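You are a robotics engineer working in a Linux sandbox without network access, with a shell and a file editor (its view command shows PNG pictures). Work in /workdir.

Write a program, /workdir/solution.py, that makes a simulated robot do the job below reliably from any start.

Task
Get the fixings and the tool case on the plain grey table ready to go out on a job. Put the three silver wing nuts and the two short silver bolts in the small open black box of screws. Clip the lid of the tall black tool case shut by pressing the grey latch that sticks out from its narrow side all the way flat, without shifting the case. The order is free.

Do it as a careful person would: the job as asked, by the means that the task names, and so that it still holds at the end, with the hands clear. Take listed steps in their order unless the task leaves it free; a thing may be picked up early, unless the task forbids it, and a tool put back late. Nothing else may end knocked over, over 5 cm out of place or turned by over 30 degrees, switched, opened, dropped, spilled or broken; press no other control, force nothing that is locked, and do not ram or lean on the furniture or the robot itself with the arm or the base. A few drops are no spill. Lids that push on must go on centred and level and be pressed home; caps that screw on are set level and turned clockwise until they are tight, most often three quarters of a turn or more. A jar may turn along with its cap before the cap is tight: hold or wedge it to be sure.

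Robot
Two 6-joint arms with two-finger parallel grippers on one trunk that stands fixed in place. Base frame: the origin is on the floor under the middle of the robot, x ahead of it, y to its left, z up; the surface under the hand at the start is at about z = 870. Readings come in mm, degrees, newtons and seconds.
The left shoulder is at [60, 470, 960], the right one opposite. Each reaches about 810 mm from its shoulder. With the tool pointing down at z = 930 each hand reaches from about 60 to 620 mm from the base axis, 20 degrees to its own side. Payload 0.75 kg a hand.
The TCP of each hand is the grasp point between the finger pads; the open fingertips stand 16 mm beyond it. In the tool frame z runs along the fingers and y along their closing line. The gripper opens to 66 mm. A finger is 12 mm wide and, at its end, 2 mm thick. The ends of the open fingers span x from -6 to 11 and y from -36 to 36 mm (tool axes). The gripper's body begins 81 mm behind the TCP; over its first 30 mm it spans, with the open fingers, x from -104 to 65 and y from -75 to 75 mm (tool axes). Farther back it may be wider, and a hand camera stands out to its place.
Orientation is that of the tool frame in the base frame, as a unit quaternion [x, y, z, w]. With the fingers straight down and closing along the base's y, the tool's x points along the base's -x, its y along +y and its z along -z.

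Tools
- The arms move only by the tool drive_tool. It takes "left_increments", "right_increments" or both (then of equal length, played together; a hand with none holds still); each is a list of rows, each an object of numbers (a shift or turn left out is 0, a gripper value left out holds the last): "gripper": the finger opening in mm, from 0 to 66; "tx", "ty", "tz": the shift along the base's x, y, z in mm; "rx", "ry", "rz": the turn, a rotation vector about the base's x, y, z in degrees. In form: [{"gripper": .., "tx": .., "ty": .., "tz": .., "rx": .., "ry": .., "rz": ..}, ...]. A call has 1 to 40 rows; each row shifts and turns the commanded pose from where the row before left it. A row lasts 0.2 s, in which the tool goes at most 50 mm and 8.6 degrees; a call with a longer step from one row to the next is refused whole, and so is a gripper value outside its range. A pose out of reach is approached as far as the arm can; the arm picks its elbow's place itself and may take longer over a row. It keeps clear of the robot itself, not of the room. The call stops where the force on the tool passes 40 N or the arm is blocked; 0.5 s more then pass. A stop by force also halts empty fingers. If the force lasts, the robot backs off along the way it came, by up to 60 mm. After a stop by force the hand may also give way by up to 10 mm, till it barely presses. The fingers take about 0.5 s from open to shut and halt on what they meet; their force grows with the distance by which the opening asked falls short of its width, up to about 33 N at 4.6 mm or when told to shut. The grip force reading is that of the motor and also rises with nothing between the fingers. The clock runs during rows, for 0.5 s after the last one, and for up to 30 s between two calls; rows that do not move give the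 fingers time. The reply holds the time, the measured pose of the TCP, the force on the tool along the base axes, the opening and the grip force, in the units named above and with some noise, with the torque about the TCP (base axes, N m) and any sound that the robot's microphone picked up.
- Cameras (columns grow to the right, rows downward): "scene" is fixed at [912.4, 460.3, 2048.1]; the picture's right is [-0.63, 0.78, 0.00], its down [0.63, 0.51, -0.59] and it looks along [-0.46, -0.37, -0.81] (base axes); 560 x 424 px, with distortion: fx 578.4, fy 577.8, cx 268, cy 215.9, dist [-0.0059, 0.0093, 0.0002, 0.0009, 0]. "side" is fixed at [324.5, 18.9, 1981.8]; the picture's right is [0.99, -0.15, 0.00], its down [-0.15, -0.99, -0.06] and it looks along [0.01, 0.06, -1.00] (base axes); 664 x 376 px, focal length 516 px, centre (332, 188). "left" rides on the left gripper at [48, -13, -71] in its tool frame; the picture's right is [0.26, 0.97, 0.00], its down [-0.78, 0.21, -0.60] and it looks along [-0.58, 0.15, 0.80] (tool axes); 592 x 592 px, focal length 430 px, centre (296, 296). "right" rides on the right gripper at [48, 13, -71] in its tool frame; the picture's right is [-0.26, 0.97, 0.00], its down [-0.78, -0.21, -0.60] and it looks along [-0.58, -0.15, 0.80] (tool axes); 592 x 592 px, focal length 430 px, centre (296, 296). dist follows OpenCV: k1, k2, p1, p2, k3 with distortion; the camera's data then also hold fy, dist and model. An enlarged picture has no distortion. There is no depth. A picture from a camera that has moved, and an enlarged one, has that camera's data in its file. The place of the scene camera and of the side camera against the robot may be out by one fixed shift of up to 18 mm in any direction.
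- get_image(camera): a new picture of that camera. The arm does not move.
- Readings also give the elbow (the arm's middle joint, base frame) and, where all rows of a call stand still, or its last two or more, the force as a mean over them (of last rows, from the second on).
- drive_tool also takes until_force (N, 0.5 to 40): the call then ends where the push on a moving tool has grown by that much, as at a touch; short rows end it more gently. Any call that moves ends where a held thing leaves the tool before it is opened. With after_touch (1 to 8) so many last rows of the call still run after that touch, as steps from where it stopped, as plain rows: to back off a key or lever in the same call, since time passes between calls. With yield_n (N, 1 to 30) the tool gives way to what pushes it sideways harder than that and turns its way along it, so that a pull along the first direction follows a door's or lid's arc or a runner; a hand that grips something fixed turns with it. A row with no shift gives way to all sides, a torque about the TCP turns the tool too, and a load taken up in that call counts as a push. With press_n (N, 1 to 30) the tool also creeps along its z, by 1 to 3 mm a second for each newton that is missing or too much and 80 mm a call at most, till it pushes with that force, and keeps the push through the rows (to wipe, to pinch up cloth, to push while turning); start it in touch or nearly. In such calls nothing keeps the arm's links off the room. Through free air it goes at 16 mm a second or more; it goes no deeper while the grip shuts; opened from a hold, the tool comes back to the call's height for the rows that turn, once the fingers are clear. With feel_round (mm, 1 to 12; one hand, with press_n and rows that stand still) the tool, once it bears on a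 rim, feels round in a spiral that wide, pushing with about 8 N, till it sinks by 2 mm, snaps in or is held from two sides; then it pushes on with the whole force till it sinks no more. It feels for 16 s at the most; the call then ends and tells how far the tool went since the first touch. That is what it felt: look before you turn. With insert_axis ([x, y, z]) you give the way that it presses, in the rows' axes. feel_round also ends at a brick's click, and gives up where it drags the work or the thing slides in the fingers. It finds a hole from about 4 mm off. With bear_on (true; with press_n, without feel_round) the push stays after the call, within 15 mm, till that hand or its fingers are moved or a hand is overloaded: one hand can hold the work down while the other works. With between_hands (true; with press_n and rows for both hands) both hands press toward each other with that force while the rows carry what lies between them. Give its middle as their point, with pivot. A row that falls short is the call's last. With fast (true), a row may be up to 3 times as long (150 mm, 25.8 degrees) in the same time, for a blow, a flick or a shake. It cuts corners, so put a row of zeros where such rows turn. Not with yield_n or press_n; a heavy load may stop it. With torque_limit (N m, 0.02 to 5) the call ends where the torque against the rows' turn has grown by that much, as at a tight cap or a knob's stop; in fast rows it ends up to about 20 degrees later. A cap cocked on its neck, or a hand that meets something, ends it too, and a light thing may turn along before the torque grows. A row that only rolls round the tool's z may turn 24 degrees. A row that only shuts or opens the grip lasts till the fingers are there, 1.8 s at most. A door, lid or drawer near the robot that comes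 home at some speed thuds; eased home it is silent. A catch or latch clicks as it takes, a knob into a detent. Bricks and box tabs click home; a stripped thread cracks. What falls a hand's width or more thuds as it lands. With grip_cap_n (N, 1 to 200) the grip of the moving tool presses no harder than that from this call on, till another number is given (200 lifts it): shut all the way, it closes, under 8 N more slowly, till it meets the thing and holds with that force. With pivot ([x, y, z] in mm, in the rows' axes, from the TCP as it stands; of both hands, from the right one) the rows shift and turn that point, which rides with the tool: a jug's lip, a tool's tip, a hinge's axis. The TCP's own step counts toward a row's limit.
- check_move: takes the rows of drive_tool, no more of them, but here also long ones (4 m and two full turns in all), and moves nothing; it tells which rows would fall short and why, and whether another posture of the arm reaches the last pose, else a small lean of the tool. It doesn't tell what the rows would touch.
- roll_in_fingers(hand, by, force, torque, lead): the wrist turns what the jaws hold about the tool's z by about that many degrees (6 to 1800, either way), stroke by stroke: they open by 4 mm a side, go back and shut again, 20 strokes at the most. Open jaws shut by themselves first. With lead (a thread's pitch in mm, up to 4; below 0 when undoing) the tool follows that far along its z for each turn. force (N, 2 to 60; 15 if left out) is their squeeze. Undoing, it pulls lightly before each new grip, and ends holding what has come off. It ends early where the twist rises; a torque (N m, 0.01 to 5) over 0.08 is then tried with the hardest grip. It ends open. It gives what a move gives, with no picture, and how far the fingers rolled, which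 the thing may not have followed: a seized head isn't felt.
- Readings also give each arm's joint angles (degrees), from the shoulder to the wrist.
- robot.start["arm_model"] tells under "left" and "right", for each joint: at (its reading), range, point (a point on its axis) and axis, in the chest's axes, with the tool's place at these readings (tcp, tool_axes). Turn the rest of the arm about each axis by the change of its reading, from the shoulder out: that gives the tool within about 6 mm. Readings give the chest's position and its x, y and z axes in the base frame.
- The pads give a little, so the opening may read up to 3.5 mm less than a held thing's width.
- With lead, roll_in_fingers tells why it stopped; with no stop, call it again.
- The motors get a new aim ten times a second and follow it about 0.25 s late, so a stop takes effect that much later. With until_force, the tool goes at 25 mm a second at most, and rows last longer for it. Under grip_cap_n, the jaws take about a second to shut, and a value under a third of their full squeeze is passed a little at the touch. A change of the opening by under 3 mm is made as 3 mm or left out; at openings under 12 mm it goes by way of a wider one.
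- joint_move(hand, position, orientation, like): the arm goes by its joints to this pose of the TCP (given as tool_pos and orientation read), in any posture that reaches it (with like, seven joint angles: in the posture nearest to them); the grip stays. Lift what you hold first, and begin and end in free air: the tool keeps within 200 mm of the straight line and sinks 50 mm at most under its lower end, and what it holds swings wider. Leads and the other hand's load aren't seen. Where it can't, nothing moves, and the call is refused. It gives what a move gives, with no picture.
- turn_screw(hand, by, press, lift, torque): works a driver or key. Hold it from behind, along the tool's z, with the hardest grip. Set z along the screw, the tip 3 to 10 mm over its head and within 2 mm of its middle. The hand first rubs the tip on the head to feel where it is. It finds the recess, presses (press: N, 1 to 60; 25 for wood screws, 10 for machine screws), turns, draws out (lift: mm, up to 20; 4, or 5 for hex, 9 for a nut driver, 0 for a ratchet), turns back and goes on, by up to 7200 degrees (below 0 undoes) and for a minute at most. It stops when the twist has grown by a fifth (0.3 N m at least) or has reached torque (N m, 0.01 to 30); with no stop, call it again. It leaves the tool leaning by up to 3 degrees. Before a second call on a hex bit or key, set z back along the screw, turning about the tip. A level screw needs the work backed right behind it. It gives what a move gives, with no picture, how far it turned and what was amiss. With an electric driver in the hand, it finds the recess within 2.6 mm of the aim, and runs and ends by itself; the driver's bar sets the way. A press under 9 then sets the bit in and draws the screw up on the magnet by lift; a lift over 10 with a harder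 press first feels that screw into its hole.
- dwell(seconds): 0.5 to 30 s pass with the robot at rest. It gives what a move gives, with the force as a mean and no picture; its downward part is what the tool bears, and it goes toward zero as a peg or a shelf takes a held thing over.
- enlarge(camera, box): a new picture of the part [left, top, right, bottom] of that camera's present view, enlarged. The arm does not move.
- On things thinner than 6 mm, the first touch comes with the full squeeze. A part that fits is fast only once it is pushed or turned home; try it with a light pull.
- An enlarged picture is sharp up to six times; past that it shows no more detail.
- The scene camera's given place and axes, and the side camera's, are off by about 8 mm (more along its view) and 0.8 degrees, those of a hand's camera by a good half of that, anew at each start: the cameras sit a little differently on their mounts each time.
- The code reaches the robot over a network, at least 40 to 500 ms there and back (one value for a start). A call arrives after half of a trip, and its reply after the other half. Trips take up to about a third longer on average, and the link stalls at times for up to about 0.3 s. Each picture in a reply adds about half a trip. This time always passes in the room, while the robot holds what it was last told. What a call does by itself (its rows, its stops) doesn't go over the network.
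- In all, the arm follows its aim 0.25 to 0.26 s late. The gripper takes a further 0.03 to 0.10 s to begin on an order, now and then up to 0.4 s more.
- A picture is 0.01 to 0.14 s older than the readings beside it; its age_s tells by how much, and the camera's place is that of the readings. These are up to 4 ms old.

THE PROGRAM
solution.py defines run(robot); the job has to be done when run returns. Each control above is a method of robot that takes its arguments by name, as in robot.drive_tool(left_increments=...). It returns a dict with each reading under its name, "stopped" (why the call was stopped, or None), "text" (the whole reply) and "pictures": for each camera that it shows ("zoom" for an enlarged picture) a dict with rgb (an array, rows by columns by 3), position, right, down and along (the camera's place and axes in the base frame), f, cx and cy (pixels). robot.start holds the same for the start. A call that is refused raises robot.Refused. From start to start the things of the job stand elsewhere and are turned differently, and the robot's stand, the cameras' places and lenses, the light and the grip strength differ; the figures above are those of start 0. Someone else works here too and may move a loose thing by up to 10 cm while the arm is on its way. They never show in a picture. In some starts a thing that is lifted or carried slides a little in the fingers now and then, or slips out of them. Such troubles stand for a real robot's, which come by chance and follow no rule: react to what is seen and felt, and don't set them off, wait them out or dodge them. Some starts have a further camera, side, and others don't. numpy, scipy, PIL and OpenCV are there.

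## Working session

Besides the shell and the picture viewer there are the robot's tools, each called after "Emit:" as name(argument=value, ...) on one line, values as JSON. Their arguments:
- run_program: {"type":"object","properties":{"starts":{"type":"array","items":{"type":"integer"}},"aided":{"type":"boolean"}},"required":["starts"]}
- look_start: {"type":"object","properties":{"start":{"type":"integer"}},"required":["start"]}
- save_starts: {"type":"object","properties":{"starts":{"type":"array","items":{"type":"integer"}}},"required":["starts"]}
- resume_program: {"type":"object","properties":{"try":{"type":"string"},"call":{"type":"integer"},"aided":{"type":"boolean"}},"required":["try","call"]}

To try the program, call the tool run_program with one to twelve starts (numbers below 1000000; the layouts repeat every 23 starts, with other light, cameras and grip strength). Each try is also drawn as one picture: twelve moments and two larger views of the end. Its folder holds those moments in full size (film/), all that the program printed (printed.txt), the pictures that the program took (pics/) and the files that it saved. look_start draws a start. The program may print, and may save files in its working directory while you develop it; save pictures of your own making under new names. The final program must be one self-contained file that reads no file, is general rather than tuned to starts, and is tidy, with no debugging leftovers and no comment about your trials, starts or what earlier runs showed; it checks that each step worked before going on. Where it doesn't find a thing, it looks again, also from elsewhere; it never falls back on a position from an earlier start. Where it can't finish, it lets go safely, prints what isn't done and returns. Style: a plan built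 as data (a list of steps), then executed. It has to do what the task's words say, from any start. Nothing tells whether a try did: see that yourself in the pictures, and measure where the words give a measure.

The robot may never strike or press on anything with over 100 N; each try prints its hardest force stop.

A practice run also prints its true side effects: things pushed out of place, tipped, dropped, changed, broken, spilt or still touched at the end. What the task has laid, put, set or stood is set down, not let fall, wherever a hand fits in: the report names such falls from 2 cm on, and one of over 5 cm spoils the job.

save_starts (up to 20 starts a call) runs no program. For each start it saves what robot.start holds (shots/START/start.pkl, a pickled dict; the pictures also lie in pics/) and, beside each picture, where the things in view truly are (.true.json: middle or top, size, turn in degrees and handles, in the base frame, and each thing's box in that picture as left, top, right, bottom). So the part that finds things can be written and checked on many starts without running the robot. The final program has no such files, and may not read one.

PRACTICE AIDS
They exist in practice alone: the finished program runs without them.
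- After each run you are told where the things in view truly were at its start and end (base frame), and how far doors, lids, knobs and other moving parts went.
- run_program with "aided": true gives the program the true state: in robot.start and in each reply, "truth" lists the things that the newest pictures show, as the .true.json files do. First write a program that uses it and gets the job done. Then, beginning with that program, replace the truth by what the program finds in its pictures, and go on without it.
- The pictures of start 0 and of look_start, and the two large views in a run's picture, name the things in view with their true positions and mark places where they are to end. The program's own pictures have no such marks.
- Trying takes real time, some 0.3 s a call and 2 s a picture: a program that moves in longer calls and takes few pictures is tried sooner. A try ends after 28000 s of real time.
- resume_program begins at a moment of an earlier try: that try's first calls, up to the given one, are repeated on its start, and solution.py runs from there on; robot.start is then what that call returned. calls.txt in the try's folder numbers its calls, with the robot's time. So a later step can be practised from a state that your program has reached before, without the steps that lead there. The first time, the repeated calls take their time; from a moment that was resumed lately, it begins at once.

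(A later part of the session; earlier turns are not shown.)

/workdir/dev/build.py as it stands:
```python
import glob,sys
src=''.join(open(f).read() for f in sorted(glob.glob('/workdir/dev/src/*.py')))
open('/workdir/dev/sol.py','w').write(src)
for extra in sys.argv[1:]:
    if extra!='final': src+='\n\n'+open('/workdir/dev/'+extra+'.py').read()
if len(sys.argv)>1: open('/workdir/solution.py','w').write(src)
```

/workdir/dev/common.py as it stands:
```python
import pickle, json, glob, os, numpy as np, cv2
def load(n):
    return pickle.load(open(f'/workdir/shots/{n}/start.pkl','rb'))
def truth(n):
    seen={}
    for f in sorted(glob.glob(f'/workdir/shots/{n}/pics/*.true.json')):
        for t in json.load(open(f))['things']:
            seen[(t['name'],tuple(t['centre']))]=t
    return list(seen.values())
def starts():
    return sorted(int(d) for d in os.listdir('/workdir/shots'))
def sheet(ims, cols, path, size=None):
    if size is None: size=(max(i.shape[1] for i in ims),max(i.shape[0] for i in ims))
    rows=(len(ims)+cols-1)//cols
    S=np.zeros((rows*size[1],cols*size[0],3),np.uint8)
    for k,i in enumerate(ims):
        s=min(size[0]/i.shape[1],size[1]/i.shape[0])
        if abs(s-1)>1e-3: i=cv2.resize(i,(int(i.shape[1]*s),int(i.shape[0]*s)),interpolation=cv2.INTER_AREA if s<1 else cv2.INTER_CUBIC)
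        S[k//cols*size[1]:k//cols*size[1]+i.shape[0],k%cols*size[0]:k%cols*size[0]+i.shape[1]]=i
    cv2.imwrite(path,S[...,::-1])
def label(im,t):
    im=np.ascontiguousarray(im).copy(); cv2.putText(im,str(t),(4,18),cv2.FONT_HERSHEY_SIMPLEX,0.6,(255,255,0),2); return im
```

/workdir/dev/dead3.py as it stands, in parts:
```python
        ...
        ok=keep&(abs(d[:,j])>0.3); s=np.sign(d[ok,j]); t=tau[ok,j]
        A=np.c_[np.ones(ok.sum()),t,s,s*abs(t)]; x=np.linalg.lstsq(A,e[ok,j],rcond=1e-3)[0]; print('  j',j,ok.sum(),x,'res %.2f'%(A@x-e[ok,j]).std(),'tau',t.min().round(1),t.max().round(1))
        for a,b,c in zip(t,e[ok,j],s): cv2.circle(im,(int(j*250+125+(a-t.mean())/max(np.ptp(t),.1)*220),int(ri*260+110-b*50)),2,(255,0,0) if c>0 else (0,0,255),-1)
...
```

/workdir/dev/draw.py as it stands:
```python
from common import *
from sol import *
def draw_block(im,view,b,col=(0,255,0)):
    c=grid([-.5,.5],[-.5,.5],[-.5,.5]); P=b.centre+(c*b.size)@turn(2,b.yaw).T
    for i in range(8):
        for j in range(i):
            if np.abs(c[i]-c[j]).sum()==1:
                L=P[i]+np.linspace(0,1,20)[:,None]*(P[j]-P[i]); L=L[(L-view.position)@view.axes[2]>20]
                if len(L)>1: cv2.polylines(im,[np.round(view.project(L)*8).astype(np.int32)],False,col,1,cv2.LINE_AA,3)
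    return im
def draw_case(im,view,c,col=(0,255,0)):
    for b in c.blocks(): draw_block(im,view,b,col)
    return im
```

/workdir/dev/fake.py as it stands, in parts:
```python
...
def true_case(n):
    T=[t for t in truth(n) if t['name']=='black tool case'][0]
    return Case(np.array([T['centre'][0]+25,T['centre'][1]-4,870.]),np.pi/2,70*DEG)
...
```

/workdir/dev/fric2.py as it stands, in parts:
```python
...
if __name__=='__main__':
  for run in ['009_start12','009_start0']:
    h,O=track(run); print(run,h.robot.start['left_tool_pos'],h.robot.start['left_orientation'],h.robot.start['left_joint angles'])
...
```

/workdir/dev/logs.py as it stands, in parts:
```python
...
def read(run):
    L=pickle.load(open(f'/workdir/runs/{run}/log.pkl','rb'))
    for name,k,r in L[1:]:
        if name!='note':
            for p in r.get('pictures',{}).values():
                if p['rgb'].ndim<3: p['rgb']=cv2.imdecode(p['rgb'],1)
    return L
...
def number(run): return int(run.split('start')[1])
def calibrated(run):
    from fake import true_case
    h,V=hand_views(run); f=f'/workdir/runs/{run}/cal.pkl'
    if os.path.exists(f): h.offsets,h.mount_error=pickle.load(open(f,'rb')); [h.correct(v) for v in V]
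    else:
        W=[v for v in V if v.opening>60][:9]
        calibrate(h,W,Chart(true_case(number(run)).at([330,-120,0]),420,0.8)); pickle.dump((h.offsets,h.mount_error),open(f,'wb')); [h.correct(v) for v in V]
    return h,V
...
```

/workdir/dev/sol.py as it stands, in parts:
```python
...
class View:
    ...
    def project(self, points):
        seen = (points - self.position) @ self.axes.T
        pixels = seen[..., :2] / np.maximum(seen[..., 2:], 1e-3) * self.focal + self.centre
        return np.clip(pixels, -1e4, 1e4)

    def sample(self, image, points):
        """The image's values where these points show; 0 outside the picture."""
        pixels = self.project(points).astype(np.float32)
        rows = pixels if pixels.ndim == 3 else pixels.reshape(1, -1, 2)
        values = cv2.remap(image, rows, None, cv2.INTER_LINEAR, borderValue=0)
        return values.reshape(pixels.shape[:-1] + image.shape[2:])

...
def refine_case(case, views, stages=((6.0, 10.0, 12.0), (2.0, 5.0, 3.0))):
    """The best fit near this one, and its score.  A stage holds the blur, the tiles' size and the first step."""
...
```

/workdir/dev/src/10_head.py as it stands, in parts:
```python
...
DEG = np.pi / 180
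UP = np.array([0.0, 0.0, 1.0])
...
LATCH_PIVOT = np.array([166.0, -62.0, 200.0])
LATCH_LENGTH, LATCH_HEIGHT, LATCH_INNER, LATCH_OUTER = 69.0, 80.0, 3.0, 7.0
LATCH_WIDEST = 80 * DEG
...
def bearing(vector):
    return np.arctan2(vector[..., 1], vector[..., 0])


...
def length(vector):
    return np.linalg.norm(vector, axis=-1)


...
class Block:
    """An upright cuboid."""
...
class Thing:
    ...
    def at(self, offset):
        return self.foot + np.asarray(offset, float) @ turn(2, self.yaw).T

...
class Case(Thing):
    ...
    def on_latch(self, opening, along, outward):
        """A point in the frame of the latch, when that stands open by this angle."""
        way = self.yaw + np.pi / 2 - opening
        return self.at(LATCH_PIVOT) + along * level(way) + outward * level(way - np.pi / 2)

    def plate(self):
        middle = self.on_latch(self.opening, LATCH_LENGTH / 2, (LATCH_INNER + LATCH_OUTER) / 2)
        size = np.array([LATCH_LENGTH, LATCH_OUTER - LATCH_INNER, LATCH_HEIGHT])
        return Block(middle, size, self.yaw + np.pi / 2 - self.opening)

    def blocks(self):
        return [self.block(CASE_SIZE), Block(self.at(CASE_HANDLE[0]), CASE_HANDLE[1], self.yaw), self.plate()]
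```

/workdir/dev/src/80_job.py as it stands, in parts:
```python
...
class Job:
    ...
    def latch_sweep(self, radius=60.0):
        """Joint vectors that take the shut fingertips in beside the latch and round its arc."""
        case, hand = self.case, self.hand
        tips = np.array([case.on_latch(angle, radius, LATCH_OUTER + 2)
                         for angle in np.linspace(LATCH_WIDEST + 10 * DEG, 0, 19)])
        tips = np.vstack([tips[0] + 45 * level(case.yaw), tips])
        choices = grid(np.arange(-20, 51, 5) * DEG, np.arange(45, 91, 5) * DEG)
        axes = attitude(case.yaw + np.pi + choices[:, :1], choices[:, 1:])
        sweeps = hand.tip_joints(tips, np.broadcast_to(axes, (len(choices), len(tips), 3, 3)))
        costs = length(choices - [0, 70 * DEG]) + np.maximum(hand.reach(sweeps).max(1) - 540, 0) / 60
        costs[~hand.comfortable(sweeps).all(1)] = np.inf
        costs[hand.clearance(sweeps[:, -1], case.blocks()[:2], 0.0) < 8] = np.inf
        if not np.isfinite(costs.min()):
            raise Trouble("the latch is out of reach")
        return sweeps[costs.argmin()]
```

View /workdir/view/a.png

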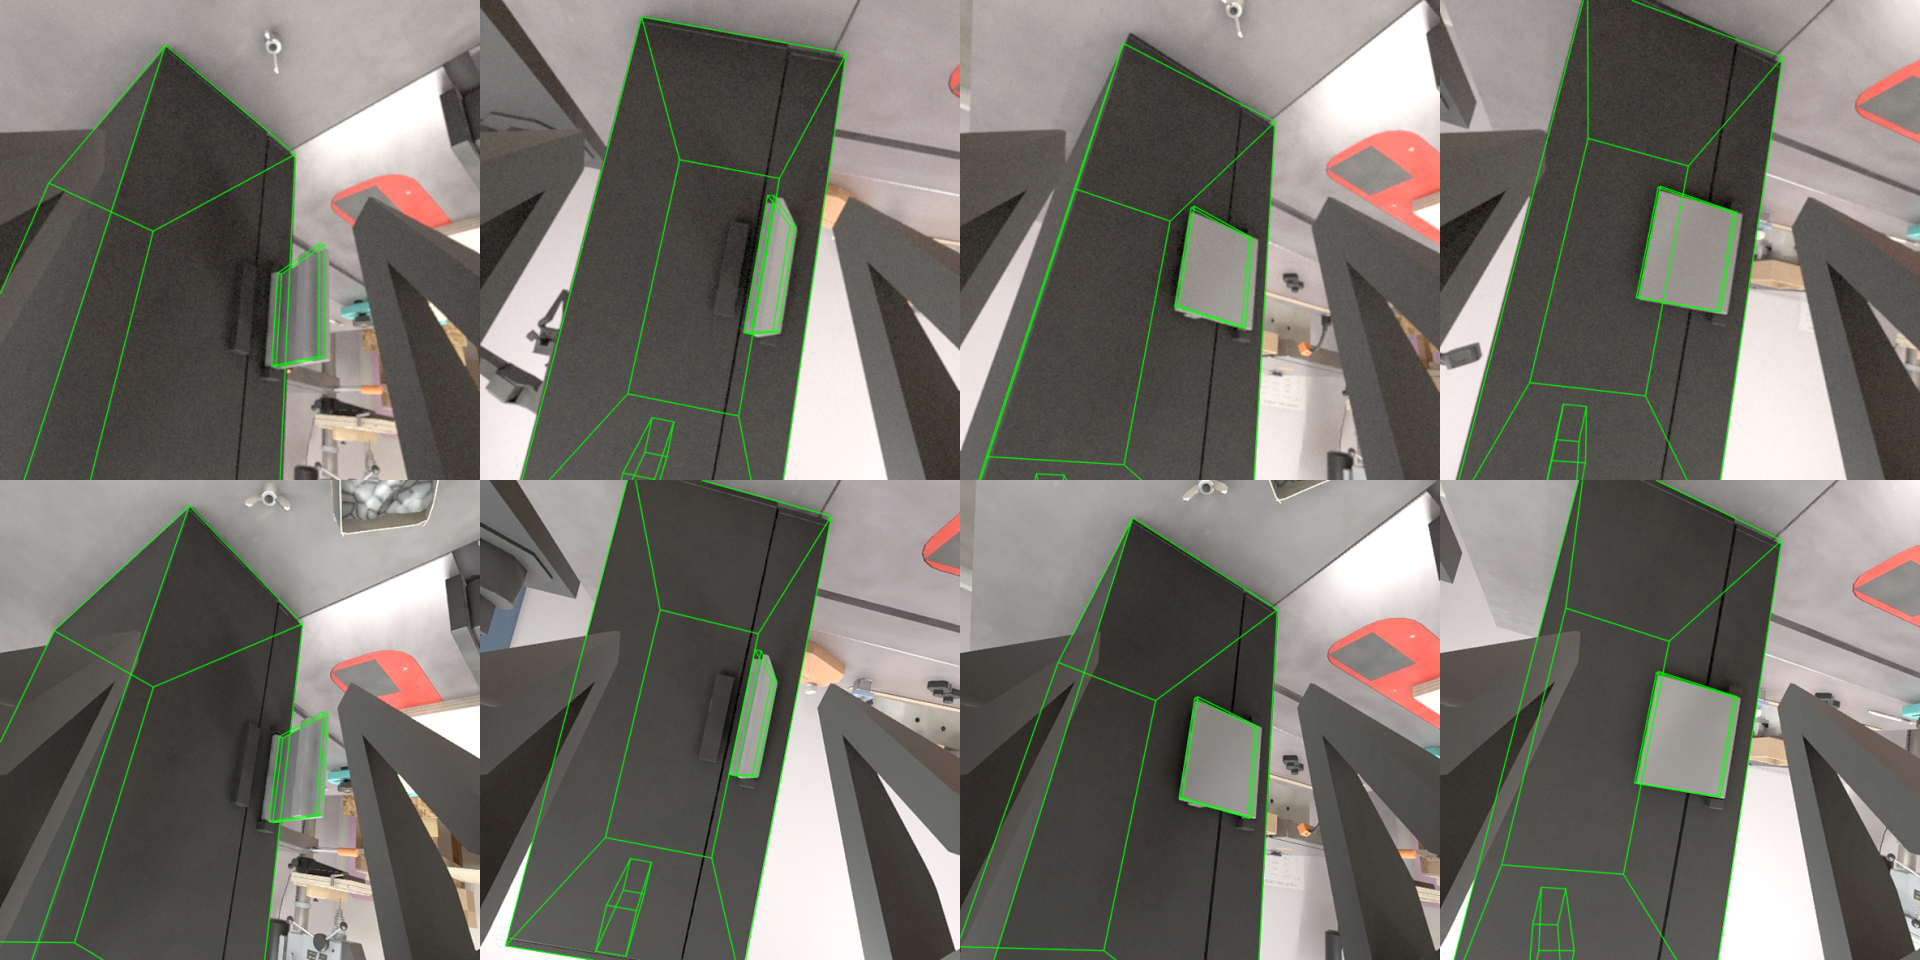

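```bash
cd /workdir/dev; python3 - <<'E'
from logs import *
from fake import true_case
for run,z,shift in (('009_start0',870.4,(-2,-6)),('009_start12',868.2,(-3,-4)),('009_start4',872.5,(-1,-9))):
    h,V=calibrated(run); c=true_case(number(run)); c.foot[2]=z; c,_=refine_case(c,V[:10]); piv=c.at(LATCH_PIVOT)+[*shift,0]
    def edges(w):  # x0,y0,x1,y1,zlo,zhi
        t=np.linspace(.15,.85,12)[:,None]; A,B,C,D=np.array([[w[0],w[1],w[4]],[w[2],w[3],w[4]],[w[2],w[3],w[5]],[w[0],w[1],w[5]]])+piv
        n=np.array([w[2]-w[0],w[3]-w[1],0]); n/=length(n)
        return [(A+t*(B-A),-UP),(B+t*(C-B),n),(D+t*(C-D),UP),(A+t*(D-A),-n)]
    w=np.array([7,7,-69,7,-40,40.])
    for it in range(4):
        obs=[]
        for v in V[10:12]:
            for k,(P,n) in enumerate(edges(w)):
                s=np.linspace(-7,7,141) if it<2 else np.linspace(-2,2,41); g=v.sample(v.grey,P[:,None]+s[:,None]*n); d=-ndimage.gaussian_filter1d(g,4,order=1,axis=1); obs.append((v,k,v.project(P+s[d.argmax(1)][:,None]*n)))
        def res(w):
            E=edges(w); o=[]
            for v,k,u in obs:
                a,b=v.project(E[k][0][[0,-1]]); nn=np.array([a[1]-b[1],b[0]-a[0]]); o.append((u-a)@nn/length(nn))
            return np.ravel(o)
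        s=optimize.least_squares(res,w,loss='soft_l1'); w=s.x
    print(run,w,'len %.1f'%length(w[2:4]-w[:2]),'yaw %.1f'%(bearing(w[2:4]-w[:2])/DEG%360),'res %.2f'%s.fun.std(),'case yaw %.1f'%(c.yaw/DEG))
E
```

```text
009_start0 [  4.4   9.2 -66.8   7.1 -40.1  41.3] len 71.2 yaw 181.7 res 0.47 case yaw 90.3
009_start12 [  4.2   9.2 -65.5   7.4 -39.9  40.6] len 69.8 yaw 181.4 res 0.52 case yaw 89.1
009_start4 [  3.1  12.3 -66.8   9.2 -37.7  42.8] len 69.9 yaw 182.5 res 0.24 case yaw 91.0
```

```bash
cd /workdir/dev; python3 - <<'E'
s=open('src/10_head.py').read()
s=s.replace("LATCH_LENGTH, LATCH_HEIGHT, LATCH_INNER, LATCH_OUTER = 69.0, 80.0, 3.0, 7.0","LATCH_PLATE = (np.array([31.5, 6.0]), np.array([71.0, 4.0, 80.0]))")
a=s.index("        middle = self.on_latch(self.opening"); b=s.index("    def blocks(self)")
s=s[:a]+"        return Block(self.on_latch(self.opening, *LATCH_PLATE[0]), LATCH_PLATE[1], self.yaw + np.pi / 2 - self.opening)\n\n"+s[b:]
open('src/10_head.py','w').write(s)
s=open('src/80_job.py').read()
s=s.replace("LATCH_OUTER + 2","9.5"); open('src/80_job.py','w').write(s)
E
python3 build.py; cat > t_latch.py <<'E'
from logs import *
from fake import true_case
for run,z in (('009_start0',870.4),('009_start12',868.2),('009_start4',872.5)):
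    h,V=calibrated(run); c=true_case(number(run)); c.foot[2]=z; c,_=refine_case(c,V[:10]); c2,_=refine_case(c,V[10:12]); c3,_=refine_case(c,V[10:12],[(3.,5.,4.),(1.2,3.,1.5)])
    for k in (c,c2,c3): print(run,k.at(LATCH_PIVOT)[:2],'yaw %.1f open %.1f'%(k.yaw/DEG,k.opening/DEG),end=' | ')
    print()
E
python3 t_latch.py; python3 t_parts.py 009
```

```text
box score 0.39 009_start0 rise 1.2 [-10.   -1.4   1.2] 0.2 case 90.1 65.5 [-9.3 -2.2  1.2]
    N N 0.83 [-8.9 -0.5] 1    N N 0.82 [-8.9 -0.5] 1    N N 0.73 [-8.9 -0.5] -1    b b 0.57 [-6.8 -0.5] -12    b b 0.56 [-11.9  -0.6] 8
    hit 5 false 8 [('b', 0.52, 204, 412), ('b', 0.5, 212, 328), ('b', 0.37, 80, 434), ('b', 0.31, 82, 334), ('b', 0.29, 123, 648), ('b', 0.29, 80, 395), ('b', 0.27, 79, 650)] 7.4s
box score 0.33 009_start12 rise -1.6 [-8.7 -9.3 -1.6] -1.1 case 89.2 65.8 [-12.3 -12.4  -1.6]
    N N 0.88 [ -4.7 -10. ] 0    N N 0.85 [ -5.7 -11. ] -1    N N 0.82 [-10.7  -9. ] -1    b b 0.65 [-6.3 -6. ] -10    b b 0.58 [-7.8 -7.7] 8
    hit 5 false 6 [('b', 0.35, 203, 312), ('b', 0.35, 126, 653), ('b', 0.32, 92, 332), ('b', 0.32, 88, 459), ('b', 0.3, 204, 437), ('b', 0.28, 91, 545)] 7.0s
box score 0.31 009_start4 rise 3.0 [-1.3 -1.2  3. ] 0.2 case 90.7 63.8 [-1.6 -3.4  3. ]
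    N N 0.81 [-2.5 -1.6] -1    N N 0.81 [-2.5 -0.6] 0    N N 0.80 [-1.5 -0.6] -1    b b 0.67 [0.7 0.5] -8    b b 0.61 [-2.8  0.2] 10
    hit 5 false 9 [('b', 0.48, -268, 589), ('b', 0.37, 83, 338), ('b', 0.36, 166, 661), ('b', 0.36, -271, 644), ('b', 0.35, 81, 436), ('b', 0.31, 186, 446), ('b', 0.28, 78, 647)] 7.0sTraceback (most recent call last):
  File "/workdir/dev/t_latch.py", line 4, in <module>
    h,V=calibrated(run); c=true_case(number(run)); c.foot[2]=z; c,_=refine_case(c,V[:10]); c2,_=refine_case(c,V[10:12]); c3,_=refine_case(c,V[10:12],[(3.,5.,4.),(1.2,3.,1.5)])
                                                                                                                              ~~~~~~~~~~~^^^^^^^^^^^^^^^^^^^^^^^^^^^^^^^^^^^^^^
  File "/workdir/dev/sol.py", line 566, in refine_case
    case = max((Case(case.foot, case.yaw, angle) for angle in np.arange(2, 80, 12) * DEG),
               key=lambda tried: case_fit(tried, views, images, spacing))
  File "/workdir/dev/sol.py", line 567, in <lambda>
    key=lambda tried: case_fit(tried, views, images, spacing))
                      ~~~~~~~~^^^^^^^^^^^^^^^^^^^^^^^^^^^^^^^
  File "/workdir/dev/sol.py", line 553, in case_fit
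    score += cover(view, image, *sides) - cover(view, image, plate, areas * hides[:, None])
             ~~~~~^^^^^^^^^^^^^^^^^^^^^
  File "/workdir/dev/sol.py", line 541, in cover
    return (view.sample(image, points) * facing * view.focal[0] ** 2 / depth ** 3).sum(-1)
            ~~~~~~~~~~~^^^^^^^^^^^^^^^
  File "/workdir/dev/sol.py", line 179, in sample
    values = cv2.remap(image, rows, None, cv2.INTER_LINEAR, borderValue=0)
cv2.error: OpenCV(4.12.0) /io/opencv/modules/imgproc/src/imgwarp.cpp:1713: error: (-215:Assertion failed) dst.cols < SHRT_MAX && dst.rows < SHRT_MAX && src.cols < SHRT_MAX && src.rows < SHRT_MAX in function 'remap'
```

```bash
cd /workdir/dev; sed -i 's/(1.2,3.,1.5)/(1.2,4.,1.5)/' t_latch.py; python3 t_latch.py
```

```text
009_start0 [522.8 -26.9] yaw 90.3 open 65.8 | 009_start0 [519.1 -32.1] yaw 96.0 open 10.0 | 009_start0 [519.3 -32.6] yaw 96.1 open 10.4 | 
009_start12 [ 519.8 -136.7] yaw 89.3 open 65.9 | 009_start12 [ 517.4 -141.2] yaw 90.3 open 4.2 | 009_start12 [ 518.5 -141.3] yaw 88.2 open 0.3 | 
009_start4 [ 580.3 -127.5] yaw 91.0 open 64.6 | 009_start4 [ 579.8 -134.7] yaw 90.8 open 2.7 | 009_start4 [ 581.2 -136.9] yaw 90.4 open 2.3 | 
```

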